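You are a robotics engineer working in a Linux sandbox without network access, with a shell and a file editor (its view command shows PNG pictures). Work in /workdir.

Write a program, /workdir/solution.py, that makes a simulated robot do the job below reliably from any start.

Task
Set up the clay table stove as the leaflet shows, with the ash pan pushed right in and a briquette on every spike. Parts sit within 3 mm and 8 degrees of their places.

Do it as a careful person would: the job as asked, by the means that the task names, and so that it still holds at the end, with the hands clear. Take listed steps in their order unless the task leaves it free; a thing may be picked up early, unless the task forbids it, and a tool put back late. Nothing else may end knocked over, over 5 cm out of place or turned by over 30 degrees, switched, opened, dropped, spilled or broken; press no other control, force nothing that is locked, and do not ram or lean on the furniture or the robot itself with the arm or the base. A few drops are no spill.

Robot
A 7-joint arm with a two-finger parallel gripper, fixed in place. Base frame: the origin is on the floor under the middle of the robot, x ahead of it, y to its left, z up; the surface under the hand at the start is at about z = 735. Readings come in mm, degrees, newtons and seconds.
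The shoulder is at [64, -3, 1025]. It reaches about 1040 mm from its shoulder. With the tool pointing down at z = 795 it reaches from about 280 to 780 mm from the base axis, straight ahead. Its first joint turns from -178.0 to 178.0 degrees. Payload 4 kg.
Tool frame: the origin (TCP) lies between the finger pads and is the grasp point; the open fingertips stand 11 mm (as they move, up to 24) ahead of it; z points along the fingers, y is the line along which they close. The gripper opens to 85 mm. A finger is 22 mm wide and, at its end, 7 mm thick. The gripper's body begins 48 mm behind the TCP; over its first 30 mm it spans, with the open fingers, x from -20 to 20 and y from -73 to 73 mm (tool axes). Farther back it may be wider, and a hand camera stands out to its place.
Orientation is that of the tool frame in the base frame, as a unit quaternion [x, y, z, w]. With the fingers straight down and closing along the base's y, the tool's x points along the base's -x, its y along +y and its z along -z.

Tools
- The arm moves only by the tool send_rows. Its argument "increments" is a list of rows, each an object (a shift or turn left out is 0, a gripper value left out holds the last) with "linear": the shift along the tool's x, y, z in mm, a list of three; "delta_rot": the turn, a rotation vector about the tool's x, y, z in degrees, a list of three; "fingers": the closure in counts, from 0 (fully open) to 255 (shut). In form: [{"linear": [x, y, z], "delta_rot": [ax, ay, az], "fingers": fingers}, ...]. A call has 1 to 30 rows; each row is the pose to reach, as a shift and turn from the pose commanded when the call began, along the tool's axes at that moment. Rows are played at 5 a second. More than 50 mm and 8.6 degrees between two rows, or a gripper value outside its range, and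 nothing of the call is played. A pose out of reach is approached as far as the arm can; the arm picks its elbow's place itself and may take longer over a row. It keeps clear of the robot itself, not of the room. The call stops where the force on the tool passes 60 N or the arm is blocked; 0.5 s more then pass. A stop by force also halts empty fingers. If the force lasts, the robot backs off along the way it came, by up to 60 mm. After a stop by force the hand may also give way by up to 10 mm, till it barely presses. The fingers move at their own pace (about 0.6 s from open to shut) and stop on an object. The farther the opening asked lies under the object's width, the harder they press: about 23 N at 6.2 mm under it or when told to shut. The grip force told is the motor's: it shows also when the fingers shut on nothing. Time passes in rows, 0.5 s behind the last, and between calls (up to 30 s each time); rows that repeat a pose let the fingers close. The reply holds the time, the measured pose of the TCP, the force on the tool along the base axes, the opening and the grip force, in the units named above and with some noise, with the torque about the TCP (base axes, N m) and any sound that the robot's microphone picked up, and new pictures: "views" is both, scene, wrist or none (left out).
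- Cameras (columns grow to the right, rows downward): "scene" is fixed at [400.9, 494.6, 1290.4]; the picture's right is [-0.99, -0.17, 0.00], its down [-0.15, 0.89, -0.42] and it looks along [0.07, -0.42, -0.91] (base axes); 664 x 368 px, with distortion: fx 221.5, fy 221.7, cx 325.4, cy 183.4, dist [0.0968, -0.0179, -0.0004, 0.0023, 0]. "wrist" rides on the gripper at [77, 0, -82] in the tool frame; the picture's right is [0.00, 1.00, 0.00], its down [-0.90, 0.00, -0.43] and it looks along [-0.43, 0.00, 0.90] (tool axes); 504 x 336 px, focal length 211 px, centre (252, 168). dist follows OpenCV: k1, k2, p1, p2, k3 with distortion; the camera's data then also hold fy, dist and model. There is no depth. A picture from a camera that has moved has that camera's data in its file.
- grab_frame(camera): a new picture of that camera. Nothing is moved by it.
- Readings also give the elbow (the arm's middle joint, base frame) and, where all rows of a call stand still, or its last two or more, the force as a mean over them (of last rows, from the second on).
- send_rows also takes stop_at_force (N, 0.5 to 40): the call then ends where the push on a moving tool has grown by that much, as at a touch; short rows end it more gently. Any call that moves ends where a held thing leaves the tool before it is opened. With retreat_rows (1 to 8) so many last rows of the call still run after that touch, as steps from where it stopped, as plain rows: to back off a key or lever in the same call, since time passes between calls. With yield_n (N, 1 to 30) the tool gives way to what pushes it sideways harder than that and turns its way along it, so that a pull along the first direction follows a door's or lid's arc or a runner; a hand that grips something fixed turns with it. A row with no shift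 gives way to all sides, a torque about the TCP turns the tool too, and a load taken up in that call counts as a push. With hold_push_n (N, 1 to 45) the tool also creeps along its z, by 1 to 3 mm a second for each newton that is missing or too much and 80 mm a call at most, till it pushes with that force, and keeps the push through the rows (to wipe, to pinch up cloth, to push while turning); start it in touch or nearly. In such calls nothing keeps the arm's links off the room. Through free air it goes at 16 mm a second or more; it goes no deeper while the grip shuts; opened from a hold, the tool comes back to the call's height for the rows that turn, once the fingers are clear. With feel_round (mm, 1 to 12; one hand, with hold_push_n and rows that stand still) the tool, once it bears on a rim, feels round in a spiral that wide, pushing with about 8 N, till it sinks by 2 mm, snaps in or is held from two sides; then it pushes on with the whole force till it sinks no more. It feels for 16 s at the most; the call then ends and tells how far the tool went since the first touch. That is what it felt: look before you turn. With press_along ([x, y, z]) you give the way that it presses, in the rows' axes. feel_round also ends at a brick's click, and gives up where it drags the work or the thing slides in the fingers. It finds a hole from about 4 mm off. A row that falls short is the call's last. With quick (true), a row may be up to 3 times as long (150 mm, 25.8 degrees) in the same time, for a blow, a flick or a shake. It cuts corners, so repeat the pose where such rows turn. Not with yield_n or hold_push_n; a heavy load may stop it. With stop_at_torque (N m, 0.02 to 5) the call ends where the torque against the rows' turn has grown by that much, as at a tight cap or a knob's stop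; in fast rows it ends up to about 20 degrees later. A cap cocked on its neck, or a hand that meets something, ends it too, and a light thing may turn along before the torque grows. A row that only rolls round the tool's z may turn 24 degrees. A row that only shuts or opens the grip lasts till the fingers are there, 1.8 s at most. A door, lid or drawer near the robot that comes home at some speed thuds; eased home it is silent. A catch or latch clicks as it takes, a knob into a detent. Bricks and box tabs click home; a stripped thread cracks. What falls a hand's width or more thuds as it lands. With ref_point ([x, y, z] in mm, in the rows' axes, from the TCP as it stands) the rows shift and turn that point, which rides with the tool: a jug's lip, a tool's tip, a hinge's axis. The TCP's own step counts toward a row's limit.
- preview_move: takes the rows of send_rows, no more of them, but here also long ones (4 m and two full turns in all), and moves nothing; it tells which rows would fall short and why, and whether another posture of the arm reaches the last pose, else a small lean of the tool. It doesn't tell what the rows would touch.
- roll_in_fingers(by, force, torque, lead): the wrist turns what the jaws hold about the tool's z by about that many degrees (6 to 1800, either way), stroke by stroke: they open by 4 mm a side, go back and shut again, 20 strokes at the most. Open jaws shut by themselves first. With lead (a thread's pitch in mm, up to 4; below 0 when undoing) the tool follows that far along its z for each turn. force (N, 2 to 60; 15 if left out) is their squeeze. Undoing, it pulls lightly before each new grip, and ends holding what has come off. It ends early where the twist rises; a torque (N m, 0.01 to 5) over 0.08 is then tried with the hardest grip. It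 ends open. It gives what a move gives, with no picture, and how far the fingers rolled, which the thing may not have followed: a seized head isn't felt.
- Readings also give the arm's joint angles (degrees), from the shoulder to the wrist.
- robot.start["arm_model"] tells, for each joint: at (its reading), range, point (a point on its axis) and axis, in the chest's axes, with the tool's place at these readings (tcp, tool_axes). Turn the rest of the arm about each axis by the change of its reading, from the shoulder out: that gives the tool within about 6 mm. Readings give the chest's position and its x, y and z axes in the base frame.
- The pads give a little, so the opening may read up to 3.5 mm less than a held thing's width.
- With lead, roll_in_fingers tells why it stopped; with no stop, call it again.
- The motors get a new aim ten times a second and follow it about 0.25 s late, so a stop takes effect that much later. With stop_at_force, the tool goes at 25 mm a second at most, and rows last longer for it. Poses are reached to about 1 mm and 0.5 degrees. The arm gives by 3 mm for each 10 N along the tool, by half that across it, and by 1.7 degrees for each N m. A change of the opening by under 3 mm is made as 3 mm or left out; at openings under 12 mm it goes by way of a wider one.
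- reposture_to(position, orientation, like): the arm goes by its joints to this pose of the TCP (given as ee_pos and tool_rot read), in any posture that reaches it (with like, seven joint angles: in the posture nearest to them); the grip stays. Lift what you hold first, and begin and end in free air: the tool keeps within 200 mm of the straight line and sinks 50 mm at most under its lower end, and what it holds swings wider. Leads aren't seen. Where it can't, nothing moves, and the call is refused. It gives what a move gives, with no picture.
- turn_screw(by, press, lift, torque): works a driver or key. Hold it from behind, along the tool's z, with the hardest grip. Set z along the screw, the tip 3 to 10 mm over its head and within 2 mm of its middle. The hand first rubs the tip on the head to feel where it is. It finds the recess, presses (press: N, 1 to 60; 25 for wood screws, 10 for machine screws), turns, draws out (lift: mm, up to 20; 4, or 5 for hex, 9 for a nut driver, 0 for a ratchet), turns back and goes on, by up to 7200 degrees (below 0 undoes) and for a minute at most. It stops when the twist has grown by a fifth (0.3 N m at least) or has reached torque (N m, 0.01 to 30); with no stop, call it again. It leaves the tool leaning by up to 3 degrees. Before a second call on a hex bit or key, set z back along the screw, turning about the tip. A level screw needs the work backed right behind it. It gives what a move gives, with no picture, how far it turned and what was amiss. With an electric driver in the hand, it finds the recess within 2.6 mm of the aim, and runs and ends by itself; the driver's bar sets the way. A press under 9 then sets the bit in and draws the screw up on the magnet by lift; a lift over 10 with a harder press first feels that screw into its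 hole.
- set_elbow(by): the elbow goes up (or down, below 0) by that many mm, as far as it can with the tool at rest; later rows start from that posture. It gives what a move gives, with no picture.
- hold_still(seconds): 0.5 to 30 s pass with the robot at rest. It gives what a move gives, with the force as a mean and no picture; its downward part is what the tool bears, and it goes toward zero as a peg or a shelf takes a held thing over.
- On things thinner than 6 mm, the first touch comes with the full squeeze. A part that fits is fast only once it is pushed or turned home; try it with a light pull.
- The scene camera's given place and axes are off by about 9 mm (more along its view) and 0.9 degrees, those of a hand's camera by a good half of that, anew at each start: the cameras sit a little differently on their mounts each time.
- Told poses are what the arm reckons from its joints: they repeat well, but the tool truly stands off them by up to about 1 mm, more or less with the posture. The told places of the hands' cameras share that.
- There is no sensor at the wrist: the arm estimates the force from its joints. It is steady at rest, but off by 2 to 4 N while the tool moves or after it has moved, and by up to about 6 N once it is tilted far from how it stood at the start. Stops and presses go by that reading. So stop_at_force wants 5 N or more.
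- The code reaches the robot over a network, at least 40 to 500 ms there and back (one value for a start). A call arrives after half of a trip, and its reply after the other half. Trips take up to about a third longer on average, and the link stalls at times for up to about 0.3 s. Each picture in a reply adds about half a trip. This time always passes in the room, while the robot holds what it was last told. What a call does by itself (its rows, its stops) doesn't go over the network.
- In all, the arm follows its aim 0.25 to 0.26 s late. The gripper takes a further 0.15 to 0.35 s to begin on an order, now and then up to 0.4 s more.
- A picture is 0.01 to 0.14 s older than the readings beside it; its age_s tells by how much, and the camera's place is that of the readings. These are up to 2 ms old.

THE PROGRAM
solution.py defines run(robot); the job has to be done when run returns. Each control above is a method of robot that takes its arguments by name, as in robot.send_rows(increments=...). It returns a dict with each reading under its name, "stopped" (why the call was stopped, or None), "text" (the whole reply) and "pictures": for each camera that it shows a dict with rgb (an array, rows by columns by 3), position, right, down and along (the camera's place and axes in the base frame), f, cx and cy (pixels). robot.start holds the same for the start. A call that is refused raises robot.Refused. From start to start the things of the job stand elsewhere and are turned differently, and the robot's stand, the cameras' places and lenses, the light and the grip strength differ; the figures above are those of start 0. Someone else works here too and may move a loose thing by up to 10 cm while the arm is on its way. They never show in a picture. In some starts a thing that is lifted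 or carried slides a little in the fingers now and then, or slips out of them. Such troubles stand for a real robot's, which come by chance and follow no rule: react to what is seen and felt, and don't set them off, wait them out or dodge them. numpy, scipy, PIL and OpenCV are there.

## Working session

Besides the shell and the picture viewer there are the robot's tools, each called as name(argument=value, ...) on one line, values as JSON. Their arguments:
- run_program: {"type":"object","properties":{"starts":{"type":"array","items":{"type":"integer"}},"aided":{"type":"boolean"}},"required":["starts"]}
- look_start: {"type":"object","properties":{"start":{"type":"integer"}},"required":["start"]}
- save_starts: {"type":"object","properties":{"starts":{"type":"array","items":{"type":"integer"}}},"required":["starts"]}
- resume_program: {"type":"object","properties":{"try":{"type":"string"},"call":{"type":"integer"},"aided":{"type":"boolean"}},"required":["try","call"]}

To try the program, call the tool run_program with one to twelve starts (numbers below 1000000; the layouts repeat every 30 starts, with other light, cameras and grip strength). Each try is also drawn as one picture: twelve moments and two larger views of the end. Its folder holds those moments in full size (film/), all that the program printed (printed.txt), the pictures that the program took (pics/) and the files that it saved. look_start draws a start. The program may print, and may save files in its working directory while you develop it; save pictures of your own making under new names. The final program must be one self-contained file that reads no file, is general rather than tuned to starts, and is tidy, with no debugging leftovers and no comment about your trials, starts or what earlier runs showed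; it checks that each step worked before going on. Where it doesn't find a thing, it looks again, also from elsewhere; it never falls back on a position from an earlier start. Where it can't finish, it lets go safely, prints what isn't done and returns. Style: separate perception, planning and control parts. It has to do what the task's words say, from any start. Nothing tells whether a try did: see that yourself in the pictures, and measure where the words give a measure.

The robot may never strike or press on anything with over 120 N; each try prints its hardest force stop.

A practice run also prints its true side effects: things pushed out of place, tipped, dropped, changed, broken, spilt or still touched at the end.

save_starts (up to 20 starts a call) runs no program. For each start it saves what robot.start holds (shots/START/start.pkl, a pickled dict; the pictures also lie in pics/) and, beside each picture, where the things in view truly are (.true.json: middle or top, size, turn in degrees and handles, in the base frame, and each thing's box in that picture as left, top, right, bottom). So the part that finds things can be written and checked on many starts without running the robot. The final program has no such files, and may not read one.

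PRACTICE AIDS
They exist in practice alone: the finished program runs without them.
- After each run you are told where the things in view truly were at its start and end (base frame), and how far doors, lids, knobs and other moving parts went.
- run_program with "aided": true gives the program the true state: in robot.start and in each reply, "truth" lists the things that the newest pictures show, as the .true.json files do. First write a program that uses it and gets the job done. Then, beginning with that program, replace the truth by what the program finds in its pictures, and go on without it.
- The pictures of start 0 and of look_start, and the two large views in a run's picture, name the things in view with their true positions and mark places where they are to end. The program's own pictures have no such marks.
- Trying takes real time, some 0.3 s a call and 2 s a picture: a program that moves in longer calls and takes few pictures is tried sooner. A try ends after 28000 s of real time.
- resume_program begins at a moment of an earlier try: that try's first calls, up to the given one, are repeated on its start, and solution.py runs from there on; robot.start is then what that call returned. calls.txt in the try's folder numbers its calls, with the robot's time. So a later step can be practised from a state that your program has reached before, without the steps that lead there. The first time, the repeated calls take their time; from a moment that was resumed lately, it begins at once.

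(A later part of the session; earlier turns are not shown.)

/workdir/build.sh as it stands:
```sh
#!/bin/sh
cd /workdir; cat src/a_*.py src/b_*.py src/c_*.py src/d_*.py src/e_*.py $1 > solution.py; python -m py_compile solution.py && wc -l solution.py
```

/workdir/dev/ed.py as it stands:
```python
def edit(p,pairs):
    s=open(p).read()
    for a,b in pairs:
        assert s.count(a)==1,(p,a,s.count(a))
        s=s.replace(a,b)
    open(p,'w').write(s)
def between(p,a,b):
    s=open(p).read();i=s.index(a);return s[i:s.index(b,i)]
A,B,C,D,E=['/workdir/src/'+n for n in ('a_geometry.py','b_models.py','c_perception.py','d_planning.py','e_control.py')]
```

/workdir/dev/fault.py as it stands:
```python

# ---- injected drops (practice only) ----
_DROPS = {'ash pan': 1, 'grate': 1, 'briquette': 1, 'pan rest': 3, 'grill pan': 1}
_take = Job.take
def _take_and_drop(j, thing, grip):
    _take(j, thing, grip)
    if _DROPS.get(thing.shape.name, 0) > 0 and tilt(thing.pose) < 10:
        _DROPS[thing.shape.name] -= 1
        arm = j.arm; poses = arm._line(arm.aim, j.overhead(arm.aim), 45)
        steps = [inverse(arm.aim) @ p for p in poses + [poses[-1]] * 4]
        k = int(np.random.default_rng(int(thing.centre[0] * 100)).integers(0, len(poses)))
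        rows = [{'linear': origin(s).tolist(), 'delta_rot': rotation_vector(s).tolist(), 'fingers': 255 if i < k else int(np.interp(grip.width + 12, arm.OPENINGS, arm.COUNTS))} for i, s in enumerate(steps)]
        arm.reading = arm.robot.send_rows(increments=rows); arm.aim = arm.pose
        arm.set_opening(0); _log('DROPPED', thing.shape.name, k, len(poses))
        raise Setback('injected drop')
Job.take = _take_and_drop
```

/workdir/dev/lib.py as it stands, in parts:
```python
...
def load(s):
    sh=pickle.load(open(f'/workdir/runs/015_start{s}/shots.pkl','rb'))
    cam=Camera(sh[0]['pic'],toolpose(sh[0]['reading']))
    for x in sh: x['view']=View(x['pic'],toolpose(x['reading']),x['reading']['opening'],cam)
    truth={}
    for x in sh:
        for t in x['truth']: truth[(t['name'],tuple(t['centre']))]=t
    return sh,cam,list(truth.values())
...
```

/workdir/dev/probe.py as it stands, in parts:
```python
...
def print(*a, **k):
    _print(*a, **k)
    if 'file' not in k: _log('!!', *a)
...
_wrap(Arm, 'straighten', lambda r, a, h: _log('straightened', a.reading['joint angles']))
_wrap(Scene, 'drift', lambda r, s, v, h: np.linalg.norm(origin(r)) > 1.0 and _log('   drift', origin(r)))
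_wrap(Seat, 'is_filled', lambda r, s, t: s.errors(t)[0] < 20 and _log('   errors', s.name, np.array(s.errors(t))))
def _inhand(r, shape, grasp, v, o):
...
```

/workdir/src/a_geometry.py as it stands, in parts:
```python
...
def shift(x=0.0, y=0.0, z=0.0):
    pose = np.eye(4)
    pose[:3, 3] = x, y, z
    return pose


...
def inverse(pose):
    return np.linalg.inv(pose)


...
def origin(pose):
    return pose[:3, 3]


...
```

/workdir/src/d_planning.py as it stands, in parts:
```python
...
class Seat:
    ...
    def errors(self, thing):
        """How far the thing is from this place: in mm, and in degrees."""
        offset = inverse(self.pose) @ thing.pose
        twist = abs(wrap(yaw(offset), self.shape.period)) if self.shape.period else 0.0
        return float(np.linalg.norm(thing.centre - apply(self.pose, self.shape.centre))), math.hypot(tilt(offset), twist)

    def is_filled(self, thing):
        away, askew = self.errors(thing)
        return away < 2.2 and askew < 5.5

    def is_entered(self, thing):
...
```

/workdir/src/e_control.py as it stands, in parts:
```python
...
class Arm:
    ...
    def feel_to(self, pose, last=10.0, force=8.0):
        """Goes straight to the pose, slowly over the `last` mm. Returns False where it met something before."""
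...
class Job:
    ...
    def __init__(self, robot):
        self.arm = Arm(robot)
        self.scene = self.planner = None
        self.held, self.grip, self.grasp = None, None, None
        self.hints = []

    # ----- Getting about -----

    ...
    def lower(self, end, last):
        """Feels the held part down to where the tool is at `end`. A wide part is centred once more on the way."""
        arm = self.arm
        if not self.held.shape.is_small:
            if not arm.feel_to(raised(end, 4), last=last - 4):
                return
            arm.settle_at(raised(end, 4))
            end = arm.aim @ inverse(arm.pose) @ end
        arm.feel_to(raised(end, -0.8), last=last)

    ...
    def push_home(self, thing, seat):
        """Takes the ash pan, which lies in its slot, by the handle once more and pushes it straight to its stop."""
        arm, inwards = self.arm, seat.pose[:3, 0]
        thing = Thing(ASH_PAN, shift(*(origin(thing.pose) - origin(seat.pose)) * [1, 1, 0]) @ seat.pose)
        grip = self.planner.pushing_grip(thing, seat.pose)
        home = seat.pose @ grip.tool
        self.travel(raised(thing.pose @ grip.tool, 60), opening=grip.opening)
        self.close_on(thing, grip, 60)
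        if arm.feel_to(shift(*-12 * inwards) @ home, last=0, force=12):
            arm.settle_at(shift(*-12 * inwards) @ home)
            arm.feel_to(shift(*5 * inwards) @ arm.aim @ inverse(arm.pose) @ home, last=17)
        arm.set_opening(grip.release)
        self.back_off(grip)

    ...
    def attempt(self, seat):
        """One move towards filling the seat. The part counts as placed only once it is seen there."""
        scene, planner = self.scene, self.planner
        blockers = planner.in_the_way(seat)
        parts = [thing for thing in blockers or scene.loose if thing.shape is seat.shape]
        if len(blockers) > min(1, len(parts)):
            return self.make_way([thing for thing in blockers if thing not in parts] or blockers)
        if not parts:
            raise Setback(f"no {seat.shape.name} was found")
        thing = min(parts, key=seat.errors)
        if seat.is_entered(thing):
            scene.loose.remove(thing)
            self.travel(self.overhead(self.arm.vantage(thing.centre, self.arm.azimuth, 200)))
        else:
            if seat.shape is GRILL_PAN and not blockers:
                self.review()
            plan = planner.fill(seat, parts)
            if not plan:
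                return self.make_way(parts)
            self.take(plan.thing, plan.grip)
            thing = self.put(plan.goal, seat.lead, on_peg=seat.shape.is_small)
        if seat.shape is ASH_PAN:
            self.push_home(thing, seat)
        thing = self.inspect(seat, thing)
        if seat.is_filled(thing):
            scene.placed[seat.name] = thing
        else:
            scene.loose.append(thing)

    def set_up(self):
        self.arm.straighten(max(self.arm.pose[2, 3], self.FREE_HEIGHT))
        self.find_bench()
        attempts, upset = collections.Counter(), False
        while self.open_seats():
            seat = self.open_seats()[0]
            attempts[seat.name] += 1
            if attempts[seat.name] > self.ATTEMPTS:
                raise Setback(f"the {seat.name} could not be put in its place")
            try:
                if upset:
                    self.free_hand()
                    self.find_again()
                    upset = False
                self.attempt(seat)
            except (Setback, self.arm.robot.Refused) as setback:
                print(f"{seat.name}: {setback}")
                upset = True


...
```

```bash
cd /workdir/dev; cat > /tmp/e4.py <<'EOF'
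from ed import *
edit(E,[('''            arm.feel_to(shift(*5 * inwards) @ arm.aim @ inverse(arm.pose) @ home, last=17)
''','''            arm.feel_to(shift(*6 * inwards) @ home, last=18)
'''),
('''            end = arm.aim @ inverse(arm.pose) @ end
''',''),
('''        if seat.is_filled(thing):
            scene.placed''','''        if seat.is_filled(thing, at_a_pinch=self.attempts[seat.name] > 3):
            scene.placed'''),
('''        self.hints = []

    # ----- Getting''','''        self.hints, self.attempts = [], collections.Counter()

    # ----- Getting'''),
('''        attempts, upset = collections.Counter(), False
''','''        upset = False
'''),
('''            attempts[seat.name] += 1
            if attempts[seat.name] >''','''            self.attempts[seat.name] += 1
            if self.attempts[seat.name] >'''),
])
edit(D,[('''    def is_filled(self, thing):
        away, askew = self.errors(thing)
        return away < 2.2 and askew < 5.5
''','''    def is_filled(self, thing, at_a_pinch=False):
        """Whether the thing is within 3 mm and 8 degrees of this place, with a margin for the errors of seeing."""
        away, askew = self.errors(thing)
        return away < 2.7 and askew < 7 if at_a_pinch else away < 2.2 and askew < 5.5
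''')])
edit('/workdir/dev/probe.py',[("np.linalg.norm(origin(r)) > 1.0 and ",""),("lambda r, s, t: s.errors(t)[0] < 20","lambda r, s, t, **k: s.errors(t)[0] < 20")])
EOF
./py /tmp/e4.py; cd ..; ./build.sh "dev/probe.py dev/fault.py"
```

```text
1751 solution.py
```

run_program(starts=[43,45,46,47], aided=true)

```text
start 43: the program ran to its end; ended at 1519 s after 690 calls; force stops 0; side effects: none; picture: runs/024_start43/film.png
truly, at the start (base frame, mm): ash pan middle [490.0, 11.0, 760.0], turned 0.0 degrees; spiked grate middle [652.0, -41.0, 776.0], turned -60.0 degrees; short charcoal briquette middle [458.0, -162.0, 771.0], turned 5.0 degrees; short charcoal briquette middle [545.0, -196.0, 771.0], turned -79.0 degrees; short charcoal briquette middle [615.0, -196.0, 771.0], turned -68.0 degrees; short charcoal briquette middle [682.0, -211.0, 771.0], turned 32.0 degrees; short charcoal briquette middle [407.0, -93.0, 761.0], turned 90.0 degrees; short charcoal briquette middle [538.0, -131.0, 771.0], turned -35.0 degrees; pan rest middle [537.0, 340.0, 758.0], turned 29.0 degrees; pan rest middle [405.0, 431.0, 748.0], turned -12.0 degrees; pan rest middle [458.0, 272.0, 758.0], turned -90.0 degrees; domed grill pan middle [588.0, 499.0, 775.0], turned 0.0 degrees
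truly, at the end (base frame, mm): ash pan middle [583.0, 194.0, 772.0], turned -90.0 degrees; domed grill pan middle [622.0, 193.0, 901.0], turned -90.0 degrees; clay table stove middle [622.0, 194.0, 801.0], turned -90.0 degrees; stove kit board middle [590.0, 194.0, 748.0], turned -90.0 degrees
ash pan: injected drop
grate: injected drop
briquette 1: injected drop
pan rest 1: injected drop
pan rest 1: injected drop
pan rest 1: injected drop
grill pan: injected drop
The stove is set up.

start 45: the program ran to its end; ended at 2632 s after 1066 calls; force stops 0; side effects: mk rest2 was dropped, not set down; mk coal3 was dropped, not set down; mk rest0 was dropped, not set down; picture: runs/024_start45/film.png
truly, at the start (base frame, mm): ash pan middle [490.0, 161.0, 760.0], turned 0.0 degrees; spiked grate middle [652.0, 109.0, 776.0], turned -60.0 degrees; short charcoal briquette middle [442.0, -38.0, 771.0], turned 92.0 degrees; short charcoal briquette middle [545.0, -46.0, 771.0], turned -79.0 degrees; short charcoal briquette middle [615.0, -46.0, 771.0], turned -68.0 degrees; short charcoal briquette middle [685.0, -46.0, 771.0], turned -57.0 degrees; short charcoal briquette middle [384.0, 86.0, 761.0], turned -48.0 degrees; short charcoal briquette middle [538.0, 19.0, 771.0], turned -35.0 degrees; pan rest middle [385.0, 581.0, 748.0], turned 3.0 degrees; pan rest middle [493.0, 486.0, 758.0], turned -16.0 degrees; pan rest middle [458.0, 422.0, 758.0], turned -90.0 degrees; domed grill pan middle [588.0, 649.0, 775.0], turned 0.0 degrees
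truly, at the end (base frame, mm): ash pan middle [584.0, 345.0, 772.0], turned -90.0 degrees; domed grill pan middle [588.0, 649.0, 775.0], turned 0.0 degrees
ash pan: injected drop
grate: injected drop
briquette 1: injected drop
pan rest 1: injected drop
pan rest 1: injected drop
pan rest 1: injected drop
pan rest 3: no pan rest was found
pan rest 3: no pan rest was found
pan rest 3: no pan rest was found
pan rest 3: no pan rest was found
pan rest 3: no pan rest was found
pan rest 3: no pan rest was found
pan rest 3: no pan rest was found
pan rest 3: no pan rest was found
pan rest 3: no pan rest was found
pan rest 3: no pan rest was found
pan rest 3: no pan rest was found
pan rest 3: no pan rest was found
Stopped: the pan rest 3 could not be put in its place. Not put in place: pan rest 3, grill pan.

start 46: the program ran to its end; ended at 2360 s after 1028 calls; force stops 0; side effects: none; picture: runs/024_start46/film.png
truly, at the start (base frame, mm): ash pan middle [490.0, 161.0, 760.0], turned 0.0 degrees; spiked grate middle [652.0, 109.0, 776.0], turned -60.0 degrees; short charcoal briquette middle [455.0, -42.0, 771.0], turned -32.0 degrees; short charcoal briquette middle [545.0, -46.0, 771.0], turned -79.0 degrees; short charcoal briquette middle [615.0, -46.0, 771.0], turned -68.0 degrees; short charcoal briquette middle [685.0, -46.0, 771.0], turned -57.0 degrees; short charcoal briquette middle [470.0, 24.0, 771.0], turned -46.0 degrees; short charcoal briquette middle [538.0, 19.0, 771.0], turned -35.0 degrees; pan rest middle [381.0, 579.0, 748.0], turned 128.0 degrees; pan rest middle [434.0, 482.0, 758.0], turned -144.0 degrees; pan rest middle [372.0, 196.0, 748.0], turned 76.0 degrees; domed grill pan middle [588.0, 649.0, 775.0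], turned 0.0 degrees
truly, at the end (base frame, mm): ash pan middle [588.0, 344.0, 772.0], turned -93.0 degrees; pan rest middle [665.0, 84.0, 757.0], turned -106.0 degrees; domed grill pan middle [621.0, 342.0, 894.0], turned -91.0 degrees; clay table stove middle [627.0, 342.0, 801.0], turned -93.0 degrees; stove kit board middle [590.0, 344.0, 748.0], turned -90.0 degrees
ash pan: injected drop
grate: things are not where they were around the grate
grate: injected drop
briquette 1: injected drop
briquette 1: a move was stopped (stopped in row 5: the held thing left the tool; the commanded pose is now the measured one)
pan rest 1: injected drop
pan rest 1: injected drop
pan rest 1: injected drop
grill pan: injected drop
Stopped: the grill pan could not be put in its place. Not put in place: grill pan.

start 47: the program ran to its end; ended at 1320 s after 592 calls; force stops 0; side effects: none; picture: runs/024_start47/film.png
truly, at the start (base frame, mm): ash pan middle [490.0, -39.0, 760.0], turned 0.0 degrees; spiked grate middle [652.0, -91.0, 776.0], turned -60.0 degrees; short charcoal briquette middle [453.0, -235.0, 771.0], turned -81.0 degrees; short charcoal briquette middle [545.0, -246.0, 771.0], turned -79.0 degrees; short charcoal briquette middle [615.0, -246.0, 771.0], turned -68.0 degrees; short charcoal briquette middle [717.0, -260.0, 771.0], turned -131.0 degrees; short charcoal briquette middle [406.0, -122.0, 761.0], turned -172.0 degrees; short charcoal briquette middle [538.0, -181.0, 771.0], turned -35.0 degrees; pan rest middle [432.0, 285.0, 758.0], turned -57.0 degrees; pan rest middle [516.0, 292.0, 758.0], turned -16.0 degrees; pan rest middle [458.0, 222.0, 758.0], turned -90.0 degrees; domed grill pan middle [588.0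, 449.0, 775.0], turned 0.0 degrees
truly, at the end (base frame, mm): ash pan middle [583.0, 145.0, 772.0], turned -90.0 degrees; domed grill pan middle [622.0, 144.0, 901.0], turned -90.0 degrees; clay table stove middle [622.0, 144.0, 801.0], turned -90.0 degrees; stove kit board middle [590.0, 144.0, 748.0], turned -90.0 degrees
ash pan: injected drop
grate: injected drop
briquette 1: injected drop
briquette 5: things are not where they were around the briquette
pan rest 1: injected drop
pan rest 1: injected drop
pan rest 1: injected drop
grill pan: injected drop
The stove is set up.
```

```bash
cd /workdir; grep -v "^      \|drift" runs/024_start46/log.txt | cut -c1-250 | awk '/DROPPED pan rest/{f=1} f' | head -110
```

```text
[ 930.7 c382] DROPPED pan rest 1 5
[ 930.7 c382] !! pan rest 1: injected drop
[ 960.7 c396] found (v100) stove [622.1 344.  801.1] tilt 0.0 yaw 0.1 sup 0.67/1422 
[ 984.6 c403] settle v103 pan rest [381.5 578.9 748.1] tilt 0.0 yaw -0.0 sup 0.73/112 => pan rest [380.9 579.1 748.1] tilt 0.0 yaw 0.0 sup 0.73/146 ERR [-0.1  0.1  0.1] tt 0
[ 984.6 c403] plan ('pan rest', array([380.9, 579.1, 748.1]), 0.8, (array([  0., -22.,   0.]), 60.002879686702144), 30.084551437519277, 46)
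[ 992.5 c405] follow v104 True pan rest [380.6 578.8 748.1] tilt 0.0 yaw 0.0 sup 0.65/55  ERR [-0.4 -0.2  0.1] tt 0
[1005.7 c413]   reply None [376.9, 573.3, 910.9] [0.6, 0.2, -2.2] 35.7 heard: thud
[1010.1 c414] DROPPED pan rest 3 5
[1010.1 c414] !! pan rest 1: injected drop
[1027.8 c423] straightened [6.4, 25.8, -0.9, 69.0, 0.7, 73.3, -0.4]
[1047.9 c430] found (v110) stove [622.1 344.  801.1] tilt 0.0 yaw 0.1 sup 0.67/1422 
[1059.5 c432] straightened [4.2, 25.7, 0.7, 68.9, -0.1, 73.3, 0.0]
[1076.5 c438] settle v113 pan rest [393.6 639.3 746.9] tilt 90.0 yaw 94.0 sup 0.66/99 => pan rest [393.3 641.3 746.8] tilt 90.0 yaw 90.6 sup 0.61/156 ERR [ 0.3  1.3 -0.2] tt 90
[1076.5 c438] plan ('pan rest', array([434.2, 481.3, 758.1]), 1.0, (array([  0.6, -22. ,   0. ]), 59.82894024841523), 30.084551437519277, 46)
[1081.4 c440] follow v114 True pan rest [434.3 481.3 758.1] tilt 0.6 yaw -0.4 sup 0.61/55  ERR [ 0.3 -0.7  0.1] tt 0
[1098.3 c449] DROPPED pan rest 0 4
[1098.3 c449] !! pan rest 1: injected drop
[1120.9 c460] straightened [-17.4, 25.6, -0.7, 69.3, 0.2, 73.0, 0.0]
[1129.8 c464] found (v120) stove [622.1 344.  801.1] tilt 0.0 yaw 0.1 sup 0.67/1422 
[1151.6 c470] found (v123) stove [622.1 344.  801.1] tilt 0.0 yaw 0.1 sup 0.67/1422 
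[1185.5 c482] found (v129) stove [622.1 344.  801.1] tilt 0.0 yaw 0.1 sup 0.67/1422 
[1216.7 c489] settle v132 pan rest [393.6 639.  746.9] tilt 90.0 yaw 90.3 sup 0.71/244 => pan rest [393.3 640.3 746.9] tilt 90.0 yaw 89.0 sup 0.58/155 ERR [ 0.3  0.3 -0.1] tt 90
[1226.5 c493] straightened [49.6, 25.7, -1.0, 69.0, 0.4, 73.3, -0.1]
[1234.4 c497] settle v135 pan rest [388.8 522.3 746.9] tilt 90.0 yaw 114.1 sup 0.65/199 => pan rest [388.1 523.9 746.9] tilt 90.0 yaw 112.7 sup 0.61/157 ERR [ 0.1  0.9 -0.1] tt 90
[1234.4 c497] plan ('pan rest', array([372. , 195.4, 747.3]), 2.7, (array([ -0.1, -11.4,   0. ]), -29.95380250395421), 30.085927915201506, 46)
[1240.2 c499] follow v136 True pan rest [371.2 196.3 747.3] tilt 0.6 yaw -0.4 sup 0.64/56  ERR [-0.8  0.3 -0.7] tt 0
[1257.9 c507] in hand v137 pan rest sup 0.67/40 slide [0.7 0.3 1.3] [-0.  -0.2 -0. ] w 23.6  ERR [-0.2  0.1  1.4] tt 1
[1261.9 c510] in hand v138 pan rest sup 0.72/40 slide [ 0.2  0.  -0.3] [ 0.  -0.2  0. ] w 23.6  ERR [ 0.5 -0.2  1.5] tt 1
[1270.7 c515] let go pan rest [708.1 393.4 859.7] [-0.2, -0.3, 2.1] [33.8, 63.3, 10.5, 32.6, -10.0, 72.4, 2.6]
[1277.4 c519] seated v139 pan rest [708.1 393.  858.1] tilt 0.0 yaw 0.1 sup 0.71/56 moved [ 0.3 -0.7  0. ]  ERR [ 0.1 -0.   0.1] tt 0
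[1277.4 c519]    errors pan rest 1 [0.7 0. ]
[1277.4 c519]    errors pan rest 1 [0.7 0. ]
[1277.4 c519] plan None
[1277.4 c519] plan ('pan rest', array([393.3, 640.3, 746.9]), np.float64(28.3), (array([-0.,  0.,  0.]), -0.9650130498772154), 90.00326705496637, np.float64(43.999999960983445))
[1284.2 c521] follow v140 True pan rest [393.4 640.4 746.9] tilt 90.0 yaw 87.3 sup 0.52/50  ERR [ 0.4  0.4 -0.1] tt 90
[1306.0 c530] in hand v141 pan rest sup 0.79/34 slide [-0.3 -0.1  0.8] [ 0.   0.  -0.2] w 23.9  ERR [-0.5  0.6 -0.7] tt 20
[1314.5 c533] in hand v142 pan rest sup 0.79/34 slide [-0.2  0.   0.3] [-0.  -0.1 -0.2] w 23.9  ERR [ 0.2  0.4 -1.1] tt 20
[1321.7 c537] let go pan rest [610.1  33.5 760.6] [1.7, -2.7, -0.5] [-51.3, 100.2, -77.0, 59.7, 19.5, 75.6, 101.8]
[1333.9 c541] straightened [-27.9, 25.7, -1.1, 69.1, 0.2, 73.2, 0.3]
[1364.2 c554] found (v148) stove [622.1 344.  801.1] tilt 0.0 yaw 0.1 sup 0.67/1422 
[1382.0 c560] settle v151 pan rest [388.4 522.6 747. ] tilt 90.0 yaw 113.6 sup 0.75/91 => pan rest [388.1 524.2 747. ] tilt 90.0 yaw 111.5 sup 0.58/158 ERR [0.1 1.2 0. ] tt 90
[1397.9 c566] settle v154 pan rest [609.9  27.9 758.1] tilt 0.0 yaw -0.0 sup 0.71/162 => pan rest [609.9  27.7 758. ] tilt 0.0 yaw 0.0 sup 0.62/147 ERR [-0.1 -0.3  0. ] tt 0
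[1397.9 c566] plan ('pan rest', array([609.9,  27.7, 758. ]), 0.0, (array([  0., -12.,   0.]), 0.0042314503137773855), 30.085927915201545, 46)
[1404.5 c568] follow v155 True pan rest [610.1  27.9 758. ] tilt 0.0 yaw 0.0 sup 0.59/55  ERR [ 0.1 -0.1  0. ] tt 0
[1422.8 c577] in hand v156 pan rest sup 0.90/35 slide [-0.  -0.1  0.4] [0.  0.2 0. ] w 23.2  ERR [-0.1  0.4 -0.4] tt 0
[1427.3 c580] in hand v157 pan rest sup 0.83/35 slide [-0.1 -0.   0.1] [ 0. -0.  0.] w 23.2  ERR [-0.4 -0.2 -0.4] tt 0
[1435.9 c585] let go pan rest [535.9 393.5 857.8] [0.8, 1.5, -0.7] [46.8, 42.0, 11.3, 78.2, -7.6, 49.2, -4.4]
[1442.8 c589] seated v158 pan rest [536.1 393.2 858.3] tilt 0.1 yaw 0.1 sup 0.64/56 moved [-0.2 -0.1  0.2]  ERR [ 0.1 -0.8  0.3] tt 0
[1442.8 c589]    errors pan rest 2 [0.3 0. ]
[1442.8 c589]    errors pan rest 2 [0.3 0. ]
[1442.8 c589] plan None
[1442.8 c589] plan ('pan rest', array([388.1, 524.2, 747. ]), np.float64(15.5), (array([-0., 20.,  0.]), 21.465008093266317), 90.00141900998098, np.float64(43.99999999263951))
[1448.4 c591] follow v159 True pan rest [388.7 523.4 747. ] tilt 90.0 yaw 115.6 sup 0.51/52  ERR [ 0.7  0.4 -0. ] tt 90
[1469.2 c600] in hand v160 pan rest sup 0.78/39 slide [0.7 0.2 0.2] [-0.   0.6 -0. ] w 23.9  ERR [0.4 0.6 0. ] tt 10
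[1477.9 c603] in hand v161 pan rest sup 0.81/39 slide [ 0.5 -0.  -0.7] [-0.   0.2 -0.1] w 23.9  ERR [0.2 0.3 1.1] tt 11
[1486.3 c608] let go pan rest [610.3  34.5 760.6] [1.0, -1.7, -1.0] [-44.9, 81.3, -48.5, 66.6, -5.8, 66.6, 114.9]
[1499.0 c612] straightened [-25.1, 25.8, -1.1, 68.9, 0.4, 73.5, -0.3]
[1529.1 c625] found (v167) stove [622.1 344.  801.1] tilt 0.0 yaw 0.1 sup 0.67/1422 
[1549.5 c631] settle v170 pan rest [609.6  32.  759.8] tilt 2.4 yaw -179.8 sup 0.72/157 => pan rest [609.7  32.3 757. ] tilt 1.9 yaw -89.7 sup 0.73/150 ERR [-0.3  0.3 -1. ] tt 0
[1549.5 c631] plan ('pan rest', array([609.7,  32.3, 757. ]), 0.0, (array([  1.5, -10.9,   0. ]), 0.1072240916276282), 30.085927915201545, 46)
[1557.0 c633] follow v171 True pan rest [609.8  32.3 757. ] tilt 1.9 yaw -89.4 sup 0.66/56  ERR [-0.2  0.3 -1. ] tt 0
[1570.8 c639] in hand v172 pan rest sup 0.77/37 slide [ 0.2 -0.1 -0.1] [-0.1  0.2 -0.1] w 23.6  ERR [-0.4  0.6 -0.6] tt 2
[1575.4 c642] in hand v173 pan rest sup 0.73/37 slide [-0.  -0.  -0.1] [-0.   0.1 -0. ] w 23.6  ERR [-0.4  0.1 -0.7] tt 2
[1584.0 c647] let go pan rest [622.  245.8 857.5] [1.2, -0.8, 0.1] [18.2, 41.7, -8.0, 79.3, 5.4, 47.7, 3.5]
[1591.0 c651] seated v174 pan rest [623.4 245.8 858.3] tilt 0.1 yaw 0.1 sup 0.57/56 moved [1.1 0.8 0.2]  ERR [ 1.4 -0.2  0.3] tt 0
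[1591.0 c651]    errors pan rest 3 [1.4 0.1]
[1591.0 c651]    errors pan rest 3 [1.4 0.1]
[1607.9 c657] seated v177 ash pan [582.5 343.1 772.6] tilt 0.1 yaw -0.1 sup 0.00/8 moved [ 0.1 -0.1  0. ]  ERR [-0.5  0.1  0.6] tt 0
[1607.9 c657] seated v177 grate [622.7 344.8 822.2] tilt 0.4 yaw 0.6 sup 0.58/505 moved [ 0.1  0.  -0. ]  ERR [-0.3 -0.2  0.2] tt 0
[1607.9 c657] seated v177 briquette [675.5 344.1 822.2] tilt 0.3 yaw -1.1 sup 0.69/194 moved [-0.9 -0.1  0.2]  ERR [-0.5  0.1  0.2] tt 0
[1607.9 c657] seated v177 briquette [649.4 391.8 822.2] tilt 0.0 yaw -0.2 sup 0.73/199 moved [-0.5 -0.3  0.2]  ERR [-0.6 -0.2  0.2] tt 0
[1607.9 c657] seated v177 briquette [649.5 298.  822.2] tilt 0.4 yaw -1.2 sup 0.69/185 moved [-0.6 -0.   0. ]  ERR [0.5 0.  0.2] tt 0
[1607.9 c657] seated v177 briquette [595.  391.4 822.3] tilt 0.1 yaw 0.1 sup 0.66/189 moved [-0.4 -0.2  0.1]  ERR [-0.   0.4  0.3] tt 0
[1607.9 c657] seated v177 briquette [595.3 297.9 822.7] tilt 0.4 yaw -1.1 sup 0.64/202 moved [-0.   0.3  0.2]  ERR [ 0.3 -0.1  0.7] tt 0
[1607.9 c657] seated v177 briquette [567.9 344.9 822.7] tilt 0.3 yaw 0.3 sup 0.63/202 moved [-0.1  0.4  0.1]  ERR [-0.1 -0.1  0.7] tt 0
[1607.9 c657] seated v177 pan rest [707.7 393.7 858. ] tilt 0.1 yaw 0.1 sup 0.73/168 moved [-0.4  0.7 -0. ]  ERR [-0.3  0.7  0. ] tt 0
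[1607.9 c657] seated v177 pan rest [536.6 393.4 858.2] tilt 0.2 yaw 0.1 sup 0.60/101 moved [ 0.5  0.1 -0.1]  ERR [ 0.6 -0.6  0.2] tt 0
[1607.9 c657] seated v177 pan rest [622.8 245.9 858.3] tilt 0.3 yaw 0.1 sup 0.60/93 moved [-0.6  0.1 -0. ]  ERR [ 0.8 -0.1  0.3] tt 0
[1607.9 c657] plan ('grill pan', array([588.1, 649.2, 774. ]), 0.5, (array([-14.9,   0.4,   0. ]), 134.93638132494004), 45.092916816238024, 17)
[1620.3 c660] follow v178 True grill pan [588.1 648.9 774.1] tilt 0.4 yaw -0.2 sup 0.76/309  ERR [ 0.1 -0.1 -0.9] tt 0
[1635.6 c667] DROPPED grill pan 0 5
[1635.6 c667] !! grill pan: injected drop
[1666.2 c681] found (v184) stove [622.1 344.  801.1] tilt 0.0 yaw 0.1 sup 0.67/1422 
[1675.6 c683] straightened [4.5, 25.7, 1.1, 69.1, -0.5, 73.2, 0.5]
[1691.7 c689] seated v187 ash pan [581.6 343.5 772.6] tilt 0.1 yaw -1.2 sup 0.00/8 moved [-0.9  0.3  0. ]  ERR [-1.4  0.5  0.6] tt 0
[1691.7 c689] seated v187 grate [622.3 344.7 822.1] tilt 0.3 yaw 0.6 sup 0.57/505 moved [-0.2 -0.  -0.1]  ERR [-0.7 -0.3  0.1] tt 0
[1691.7 c689] seated v187 briquette [675.3 344.1 822.2] tilt 0.2 yaw -0.8 sup 0.71/194 moved [-1.2 -0.1  0.2]  ERR [-0.7  0.1  0.2] tt 0
[1691.7 c689] seated v187 briquette [649.3 391.8 822.2] tilt 0.0 yaw 0.1 sup 0.73/198 moved [-0.6 -0.3  0.1]  ERR [-0.7 -0.2  0.2] tt 0
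[1691.7 c689] seated v187 briquette [649.3 298.1 822.2] tilt 0.2 yaw -0.5 sup 0.65/185 moved [-0.8  0.   0.1]  ERR [0.3 0.1 0.2] tt 0
[1691.7 c689] seated v187 briquette [595.  391.2 822.2] tilt 0.1 yaw 0.1 sup 0.74/184 moved [-0.4 -0.4  0.1]  ERR [-0.   0.2  0.2] tt 0
[1691.7 c689] seated v187 briquette [595.3 297.8 822.7] tilt 0.5 yaw -1.0 sup 0.65/202 moved [-0.   0.2  0.2]  ERR [ 0.3 -0.2  0.7] tt 0
[1691.7 c689] seated v187 briquette [567.9 344.8 822.7] tilt 0.4 yaw 0.5 sup 0.62/202 moved [-0.1  0.3  0.2]  ERR [-0.1 -0.2  0.7] tt 0
[1691.7 c689] seated v187 pan rest [707.6 393.6 857.8] tilt 0.1 yaw 0.1 sup 0.68/168 moved [-0.5  0.7 -0.2]  ERR [-0.4  0.6 -0.2] tt 0
[1691.7 c689] seated v187 pan rest [536.5 393.2 858.3] tilt 0.2 yaw 0.1 sup 0.65/98 moved [ 0.5 -0.  -0.1]  ERR [ 0.5 -0.8  0.3] tt 0
[1691.7 c689] seated v187 pan rest [622.5 245.8 858.4] tilt 0.2 yaw 0.1 sup 0.58/92 moved [-0.9 -0.   0. ]  ERR [ 0.5 -0.2  0.4] tt 0
[1691.7 c689] plan ('grill pan', array([585.8, 649. , 773.8]), np.float64(0.5), (array([-15.2,   0.1,   0. ]), 135.0348319378298), 45.092916816238024, 17)
[1697.6 c691] follow v188 True grill pan [586.2 648.6 773.9] tilt 0.2 yaw -0.1 sup 0.71/308  ERR [ 0.2 -0.4 -1.1] tt 0
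[1720.4 c701] in hand v189 grill pan sup 0.31/157 slide [-0.4  0.4  0.3] [-0.3 -0.   0.1] w 7.6  ERR [-1.4  1.  25.1] tt 8
[1727.5 c704] in hand v190 grill pan sup 0.51/220 slide [ 0.5 -2.8 21.5] [ 4.6 -0.  -0.2] w 6.8  ERR [-0.  -0.9 -3.1] tt 5
[1732.2 c706] in hand v191 grill pan sup 0.48/243 slide [ 0.6 -5.2 13.7] [ 6.6 -0.  -0.8] w 8.4  ERR [ 0.8 -0.3  0.5] tt 8
[1743.7 c713] let go grill pan [622.3 344.2 903. ] [1.8, 1.4, 2.3] [50.8, 56.1, -11.7, 48.2, 36.1, 84.3, -19.9]
[1762.3 c721] seated v194 grill pan [621.2 343.3 892.2] tilt 5.4 yaw 89.5 sup 0.84/989 moved [-0.9 -0.7 -7.9]  ERR [-0.8  0.3 -1.8] tt 5
[1762.3 c721] seated v194 grill pan [621.2 343.3 892.2] tilt 5.4 yaw -90.5 sup 0.84/989 moved [ -1.   -0.9 -10.8]  ERR [-0.8  0.3 -1.8] tt 5
[1762.3 c721]    pan: seen - nominal (towards grip, across, up) [ -0.8   1.5 -47.3] seen - left [  2.9   1.9 -10.6] nominal tilt [11.8  0.4 56.1]
[1762.3 c721]    errors grill pan [8.  5.4]
[1762.3 c721]    errors grill pan [8.  5.4]
[1762.3 c721] plan ('grill pan', array([621.2, 343.3, 892.2]), 0.1, (array([-9.8,  1.3,  0. ]), 44.79583508543772), 45.09291681623804, 17)
[1768.3 c723] straightened [21.6, 25.7, -0.7, 69.1, 0.3, 73.2, 0.1]
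[1772.6 c725] follow v195 True grill pan [621.6 343.1 892.5] tilt 5.4 yaw 89.6 sup 0.68/297  ERR [-0.4  0.1 -1.5] tt 5
[1789.3 c735] in hand v196 grill pan sup 0.57/197 slide [ 0.3 -3.1 12. ] [ 6.  -0.  -0.1] w 7.6  ERR [ 0.1  1.  -1.4] tt 5
```

View /workdir/runs/024_start46/film.png

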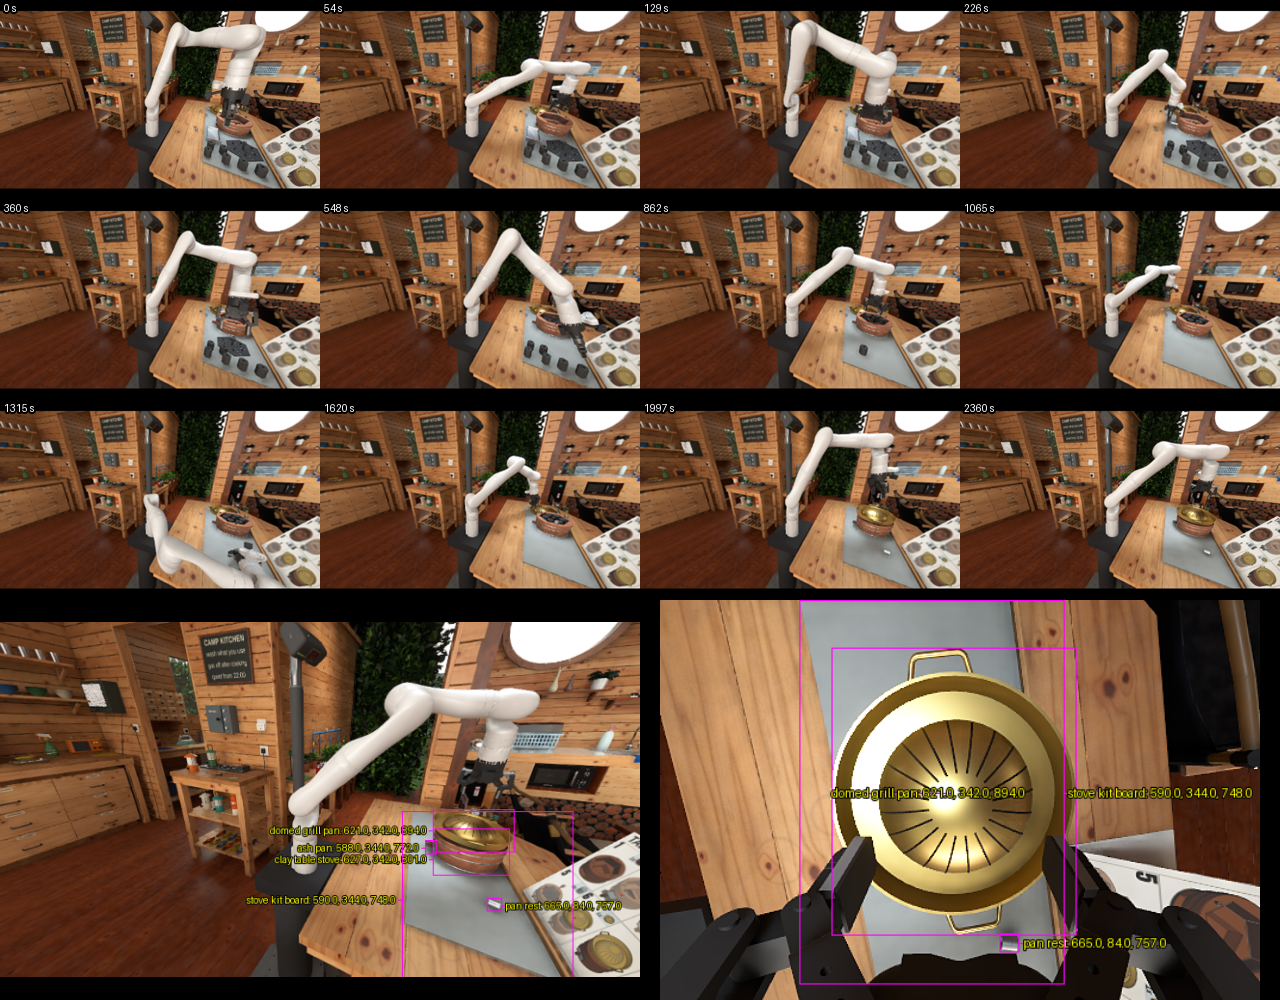

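```bash
cd /workdir; grep -v "^      \|drift" runs/024_start46/log.txt | cut -c1-200 | awk '/1789.3/{f=1} f' | grep "in hand\|let go\|!!\|reply" | head -24; echo; for d in runs/02[1-4]*; do echo $d $(grep "in hand.*grill" $d/log.txt | head -3 | sed 's/.*grill pan sup //; s/slide//; s/ERR//' | tr -s ' ' | tr '\n' '|'); done | cut -c1-260
```

```text
[1789.3 c735] in hand v196 grill pan sup 0.57/197 slide [ 0.3 -3.1 12. ] [ 6.  -0.  -0.1] w 7.6  ERR [ 0.1  1.  -1.4] tt 5
[1794.4 c738] in hand v197 grill pan sup 0.52/198 slide [-0.3  0.   0.1] [-0.4  0.   0.3] w 8.0  ERR [0.4 0.2 0.1] tt 0
[1801.7 c742] let go grill pan [622.  344.2 900.7] [1.3, 0.4, -2.7] [53.2, 54.1, 2.8, 51.4, 19.3, 77.6, -10.4]
[1840.5 c761] in hand v202 grill pan sup 0.59/194 slide [-0.1 -2.9 11.2] [5.8 0.  0. ] w 7.6  ERR [-0.1  0.8 -1.8] tt 5
[1846.4 c764] in hand v203 grill pan sup 0.49/198 slide [-0.3  0.3  0.2] [-0.6 -0.   0.3] w 7.6  ERR [-0.1  0.3 -0.8] tt 0
[1857.2 c771] let go grill pan [622.1 345.2 900.5] [1.1, -0.8, -3.8] [50.2, 54.6, -4.7, 50.6, 24.7, 79.1, -13.0]
[1895.5 c789] in hand v208 grill pan sup 0.54/197 slide [ 0.6 -3.4 11.5] [5.9 0.  0. ] w 7.6  ERR [-0.7  0.5 -1.5] tt 5
[1901.2 c792] in hand v209 grill pan sup 0.51/199 slide [-0.   0.1  0.1] [-0.2  0.  -0.1] w 8.0  ERR [-0.1  0.9 -0.7] tt 0
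[1910.8 c798] let go grill pan [622.1 344.2 900.6] [1.0, -0.9, -2.9] [47.6, 55.3, -11.9, 50.1, 30.9, 80.7, -16.4]
[1951.2 c818] in hand v214 grill pan sup 0.48/227 slide [-0.2 -3.8 26.9] [7.2 0.  0.2] w 8.0  ERR [ 1.2 -0.8 -1.8] tt 9
[1955.0 c820] in hand v215 grill pan sup 0.44/237 slide [ 0.3 -6.3 11.5] [7.  0.  0.1] w 9.9  ERR [1.4 1.1 0.2] tt 9
[1972.9 c830] let go grill pan [622.1 344.1 900.3] [1.4, -0.6, -0.4] [46.4, 55.9, -19.0, 48.5, 37.7, 84.6, -18.6]
[2017.5 c852] in hand v220 grill pan sup 0.56/192 slide [ 0.2 -2.8 10.6] [5.2 0.  0.1] w 7.2  ERR [ 0.4  0.3 -1.7] tt 5
[2022.6 c855] in hand v221 grill pan sup 0.53/194 slide [-0.2  0.1 -0.3] [-0.5 -0.   0.2] w 7.6  ERR [ 0.1  0.2 -0.6] tt 0
[2037.2 c865] let go grill pan [622.  343.6 900.1] [1.6, 0.6, -4.4] [52.4, 54.2, 2.0, 50.9, 18.9, 78.0, -10.1]
[2073.7 c882] in hand v226 grill pan sup 0.55/203 slide [-0.1 -3.1 13.2] [6.  0.  0.1] w 8.0  ERR [ 0.8  0.2 -0.9] tt 7
[2078.7 c885] in hand v227 grill pan sup 0.45/225 slide [-0.1 -3.8 14.1] [ 5.9 -0.  -0. ] w 10.3  ERR [ 0.4 -0.5  1. ] tt 7
[2088.0 c889] let go grill pan [621.8 344.8 900.8] [-0.2, 1.4, 0.1] [50.3, 54.5, -4.9, 50.5, 25.3, 79.3, -13.5]
[2126.1 c907] in hand v232 grill pan sup 0.37/203 slide [ 1.7 -2.9 12.6] [ 5.9 -0.  -0.5] w 9.5  ERR [1.7 1.3 9.2] tt 10
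[2133.2 c910] in hand v233 grill pan sup 0.50/203 slide [ 0.4 -3.7 14. ] [6.6 0.  0.1] w 8.0  ERR [-0.1  1.3  0.3] tt 7
[2148.0 c920] let go grill pan [621.9 345.7 902.1] [-0.3, 1.9, 1.7] [48.3, 55.0, -11.8, 50.8, 32.0, 80.5, -16.7]
[2189.3 c940] in hand v238 grill pan sup 0.36/191 slide [-0.4 -1.6  9.5] [ 4.5  0.  -0. ] w 9.5  ERR [ 0.1 -1.  11.7] tt 10
[2196.7 c943] in hand v239 grill pan sup 0.50/206 slide [ 0.3 -2.9 13.7] [ 5.6 -0.  -0.1] w 8.0  ERR [ 0.2 -0.1  0.2] tt 7
[2209.2 c951] let go grill pan [621.7 344.3 901. ] [1.5, 2.4, 0.8] [45.3, 55.5, -18.8, 50.5, 36.5, 82.0, -18.9]

runs/021_start31 0.50/161 [ 0.5 -2.4 15.6] [ 3.7 -0. -0.5] w 6.7 [-0.4 -0.7 -0.6] tt 5|0.54/161 [ 1.1 -0.8 0.2] [ 0.7 -0. -0.8] w 6.7 [-0.1 0.2 -0.6] tt 1|
runs/021_start32 0.68/143 [0.5 1.4 3.4] [-1.4 -0. 0.1] w 6.1 [ 0.3 -0.1 -2. ] tt 1|0.69/143 [-0. 0.1 -0. ] [-0. -0. -0.] w 6.1 [ 0.1 0.1 -2. ] tt 0|
runs/021_start34 0.62/149 [ 0.6 -1.1 3.7] [ 1.6 -0. -0.4] w 6.0 [-0.2 0.7 -0.9] tt 2|0.64/149 [ 0.2 -0.1 0. ] [ 0.2 -0. -0.2] w 6.0 [ 0.1 1. -1. ] tt 0|
runs/021_start37 0.68/131 [-0.1 -1.1 3.4] [1.7 0. 0.2] w 6.0 [-0.1 0.3 -1.5] tt 2|0.67/132 [-0. -0.1 -0.1] [ 0. -0. 0.1] w 6.0 [-0.6 0. -1.8] tt 0|
runs/021_start39 0.54/141 [1.4 0.4 3.9] [-2. -0. 0.3] w 4.0 [ 0.1 4.1 -2.4] tt 1|0.57/142 [ 0. -0.2 0.1] [0.1 0. 0.1] w 4.0 [ 1. 4.3 -3. ] tt 0|0.66/140 [-0.1 -0.9 3.4] [1.4 0. 0.1] w 5.9 [ 1.2 1. -2.1] tt 2|
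runs/021_start40 0.65/169 [ 0.8 -1.3 3.7] [ 1.7 -0. -0.4] w 5.9 [ 0.1 -0.7 -0.8] tt 2|0.64/168 [ 0.2 0.2 -0.1] [-0. -0. -0.4] w 5.9 [ 0.3 -0.9 -0.3] tt 0|
runs/022_start42 0.49/194 [ 0.1 -2.5 14.1] [ 6.3 -0. -0.1] w 7.1 [-0.4 0.3 1.3] tt 5|0.57/214 [ 0.1 -2.6 9.4] [ 2.2 -0. -0.3] w 8.0 [ 0.8 0.8 -0.9] tt 2|0.54/221 [ 0.6 -3.3 7.5] [ 4.2 -0. -0.5] w 9.2 [ 0.4 1.4 -0.6] tt 4|
runs/022_start43
runs/022_start44 0.65/129 [ 0.4 -1.1 3.6] [ 2. -0. -0.1] w 6.1 [-0.1 0.7 -1.6] tt 2|0.66/129 [-0. -0.1 -0. ] [ 0. -0. 0.] w 6.1 [-0.1 0.6 -1.2] tt 0|
runs/022_start45
runs/023_start43
runs/023_start45
runs/023_start62 0.59/111 [-0.4 -1. 3.5] [1.5 0. 0.2] w 5.9 [ 0.2 0.5 -1.1] tt 2|0.61/111 [-0. -0.1 0. ] [ 0. -0. 0.1] w 5.9 [ 0.4 0.4 -0.9] tt 0|
runs/023_start69 0.46/149 [0.6 0.9 4.7] [-1.7 -0. 0.2] w 4.0 [-0.4 4.1 -3.6] tt 2|0.52/146 [1.7 0.8 4.2] [-2. -0. 0.5] w 4.0 [-0.9 3. -3.2] tt 2|0.62/155 [ 0.5 -1.3 3.8] [ 2.3 -0. -0.2] w 6.0 [ 0.3 -0.3 -2.4] tt 2|
runs/024_start43 0.46/138 [1.1 0.6 4.5] [-2. -0. 0.4] w 4.1 [ 0.4 3.3 -1.6] tt 2|0.49/138 [ 0.3 -0.4 0.2] [-0.1 0. 0.4] w 4.1 [ 0.3 3.4 -1.5] tt 0|0.56/157 [ 0.7 -1.4 4.1] [ 2. -0. -0.2] w 5.9 [ 0.7 1.1 -1.4] tt 1|
runs/024_start45
runs/024_start46 0.31/157 [-0.4 0.4 0.3] [-0.3 -0. 0.1] w 7.6 [-1.4 1. 25.1] tt 8|0.51/220 [ 0.5 -2.8 21.5] [ 4.6 -0. -0.2] w 6.8 [-0. -0.9 -3.1] tt 5|0.48/243 [ 0.6 -5.2 13.7] [ 6.6 -0. -0.8] w 8.4 [ 0.8 -0.3 0.5] tt 8|
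runs/024_start47 0.52/144 [1.3 0.5 4.1] [-2.1 -0. 0.4] w 4.0 [ 0.2 4.5 -0.9] tt 2|0.59/144 [ 0. -0.2 0.1] [-0.1 0. 0.2] w 4.0 [ 0.2 4.3 -1.1] tt 0|0.62/169 [ 0.4 -1.1 3.2] [1.4 0. 0.2] w 5.9 [ 0.9 1. -0.6] tt 2|
```

```bash
cd /workdir; grep "DROPPED\|!!\|settle\|let go pan\|let go briq\|thud" runs/024_start45/log.txt | cut -c1-210 | awk '/DROPPED pan rest/{f=1} f' | head -24; grep -A3 "found" runs/024_start45/log.txt | tail -8; cd dev; cat > /tmp/t3.py <<'EOF'
from lib import *
V=pickle.load(open('/workdir/runs/024_start45/views.pkl','rb'))
seen={}
for i,x in enumerate(V):
    for t in x['truth'] or []:
        if t['name']=='pan rest': seen.setdefault((tuple(t['centre']),t['tilt']),[]).append(i)
for k,v in seen.items(): print(k,v[0],v[-1],len(v))
EOF
./py /tmp/t3.py
```

```text
[ 684.0 c325] DROPPED pan rest 3 5
[ 684.0 c325] !! pan rest 1: injected drop
[ 731.2 c345] settle v79 pan rest [413.4 592.6 746.4] tilt 90.0 yaw 100.7 sup 0.64/100 => pan rest [412.4 592.8 746.3] tilt 90.0 yaw 99.6 sup 0.67/155 ERR [-0.6  0.8 -0.7] tt 90
[ 747.7 c355]   reply None [490.0, 481.2, 910.9] [1.1, 2.3, -1.5] 36.4 heard: thud
[ 751.5 c356] DROPPED pan rest 2 4
[ 751.5 c356] !! pan rest 1: injected drop
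[ 866.3 c399] settle v98 pan rest [412.7 592.4 746.4] tilt 90.0 yaw 99.8 sup 0.67/244 => pan rest [412.5 592.6 746.4] tilt 90.0 yaw 98.7 sup 0.70/155 ERR [-0.5  0.6 -0.6] tt 90
[ 878.3 c406]   reply None [455.3, 419.4, 912.1] [0.7, 0.4, -1.7] 36.4 heard: thud
[ 882.3 c407] DROPPED pan rest 3 4
[ 882.3 c407] !! pan rest 1: injected drop
[ 999.4 c449] settle v117 pan rest [457.3 420.5 757.6] tilt 0.0 yaw 0.0 sup 0.78/304 => pan rest [457.2 420.4 757.6] tilt 0.0 yaw 0.0 sup 0.73/146 ERR [ 0.2  0.4 -0.4] tt 0
[1012.5 c455] settle v120 pan rest [412.1 592.8 746.4] tilt 90.0 yaw 99.8 sup 0.62/263 => pan rest [412.  592.6 746.4] tilt 90.0 yaw 100.9 sup 0.68/166 ERR [-1.   0.6 -0.6] tt 90
[1043.1 c474] let go pan rest [708.2 393.3 857.8] [-0.2, -0.1, 1.8] [25.5, 66.4, -27.5, 29.9, 27.2, 75.1, -9.4]
[1088.2 c497] let go pan rest [610.6  34.3 760.4] [-0.9, 1.2, 4.6] [11.9, 76.0, -22.9, 39.2, 44.9, 102.4, 30.3]
[1214.6 c542] settle v145 pan rest [611.5  35.1 758.8] tilt 1.3 yaw 149.8 sup 0.77/238 => pan rest [611.4  35.3 758.7] tilt 178.7 yaw 147.9 sup 0.71/147 ERR [0.4 0.3 0.7] tt 180
[1273.6 c562] let go pan rest [610.4  34.3 758.2] [1.9, 0.7, -1.4] [15.5, 76.9, -7.0, 33.7, 29.9, 103.1, 32.0]
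[1404.8 c609] settle v166 pan rest [609.1  37.4 755.7] tilt 90.9 yaw 144.0 sup 0.78/253 => pan rest [609.   37.7 755.8] tilt 90.9 yaw 141.9 sup 0.72/167 ERR [-0.   0.7 -1.2] tt 90
[1446.2 c629] let go pan rest [610.1  33.5 760.9] [-1.5, 1.7, 0.5] [-15.8, 68.3, -1.7, 55.2, -30.9, 85.0, -42.6]
[1555.7 c669] settle v187 pan rest [611.9  29.5 758. ] tilt 1.5 yaw 59.9 sup 0.75/232 => pan rest [612.   29.8 757.9] tilt 1.5 yaw 61.8 sup 0.64/146 ERR [ 0.  -0.2 -0.1] tt 0
[1588.2 c687] let go pan rest [536.3 394.  857.2] [-0.4, 1.2, 0.3] [42.9, 41.4, 3.9, 79.2, -0.3, 47.3, -10.3]
[1594.0 c691] !! pan rest 3: no pan rest was found
[1670.8 c723] !! pan rest 3: no pan rest was found
[1761.8 c756] !! pan rest 3: no pan rest was found
[1857.0 c791] !! pan rest 3: no pan rest was found
      grill pan [588.  650.1 772.9] tilt 0.2 yaw -0.1 sup 0.86/575
[2583.7 c1052] found (v350) stove [622.  344.3 800.6] tilt 0.1 yaw 0.0 sup 0.81/1459 
      grill pan [587.6 649.8 773.6] tilt 0.3 yaw -0.0 sup 0.81/781
[2619.2 c1065] found (v356) stove [622.  344.3 800.6] tilt 0.1 yaw 0.0 sup 0.81/1459 
      grill pan [587.9 649.7 773.4] tilt 0.1 yaw -0.0 sup 0.82/1690
[2619.2 c1065] !! pan rest 3: no pan rest was found
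[2619.2 c1065] !! Stopped: the pan rest 3 could not be put in its place. Not put in place: pan rest 3, grill pan.
[2632.1 c1066] end 459.712034371
((385.0, 581.0, 748.0), 0) 0 70 71
((493.0, 486.0, 758.0), 0) 0 80 81
((458.0, 422.0, 758.0), 0) 0 99 100
((413.0, 592.0, 747.0), 90) 71 125 55
((589.0, 472.0, 757.0), 89) 81 356 276
((457.0, 420.0, 758.0), 0) 100 121 22
((708.0, 393.0, 891.0), 0) 122 122 1
((708.0, 394.0, 881.0), 0) 123 123 1
((708.0, 393.0, 858.0), 0) 124 356 233
((609.0, 34.0, 908.0), 170) 126 126 1
((609.0, 33.0, 779.0), 170) 127 127 1
((611.0, 35.0, 758.0), 180) 128 146 19
((610.0, 33.0, 906.0), 100) 147 147 1
((610.0, 33.0, 778.0), 100) 148 148 1
((609.0, 37.0, 757.0), 90) 149 167 19
((611.0, 33.0, 909.0), 19) 168 168 1
((610.0, 35.0, 781.0), 19) 169 169 1
((612.0, 30.0, 758.0), 0) 170 188 19
((535.0, 394.0, 906.0), 2) 189 189 1
((537.0, 393.0, 880.0), 1) 190 190 1
((537.0, 394.0, 858.0), 0) 191 356 166
```

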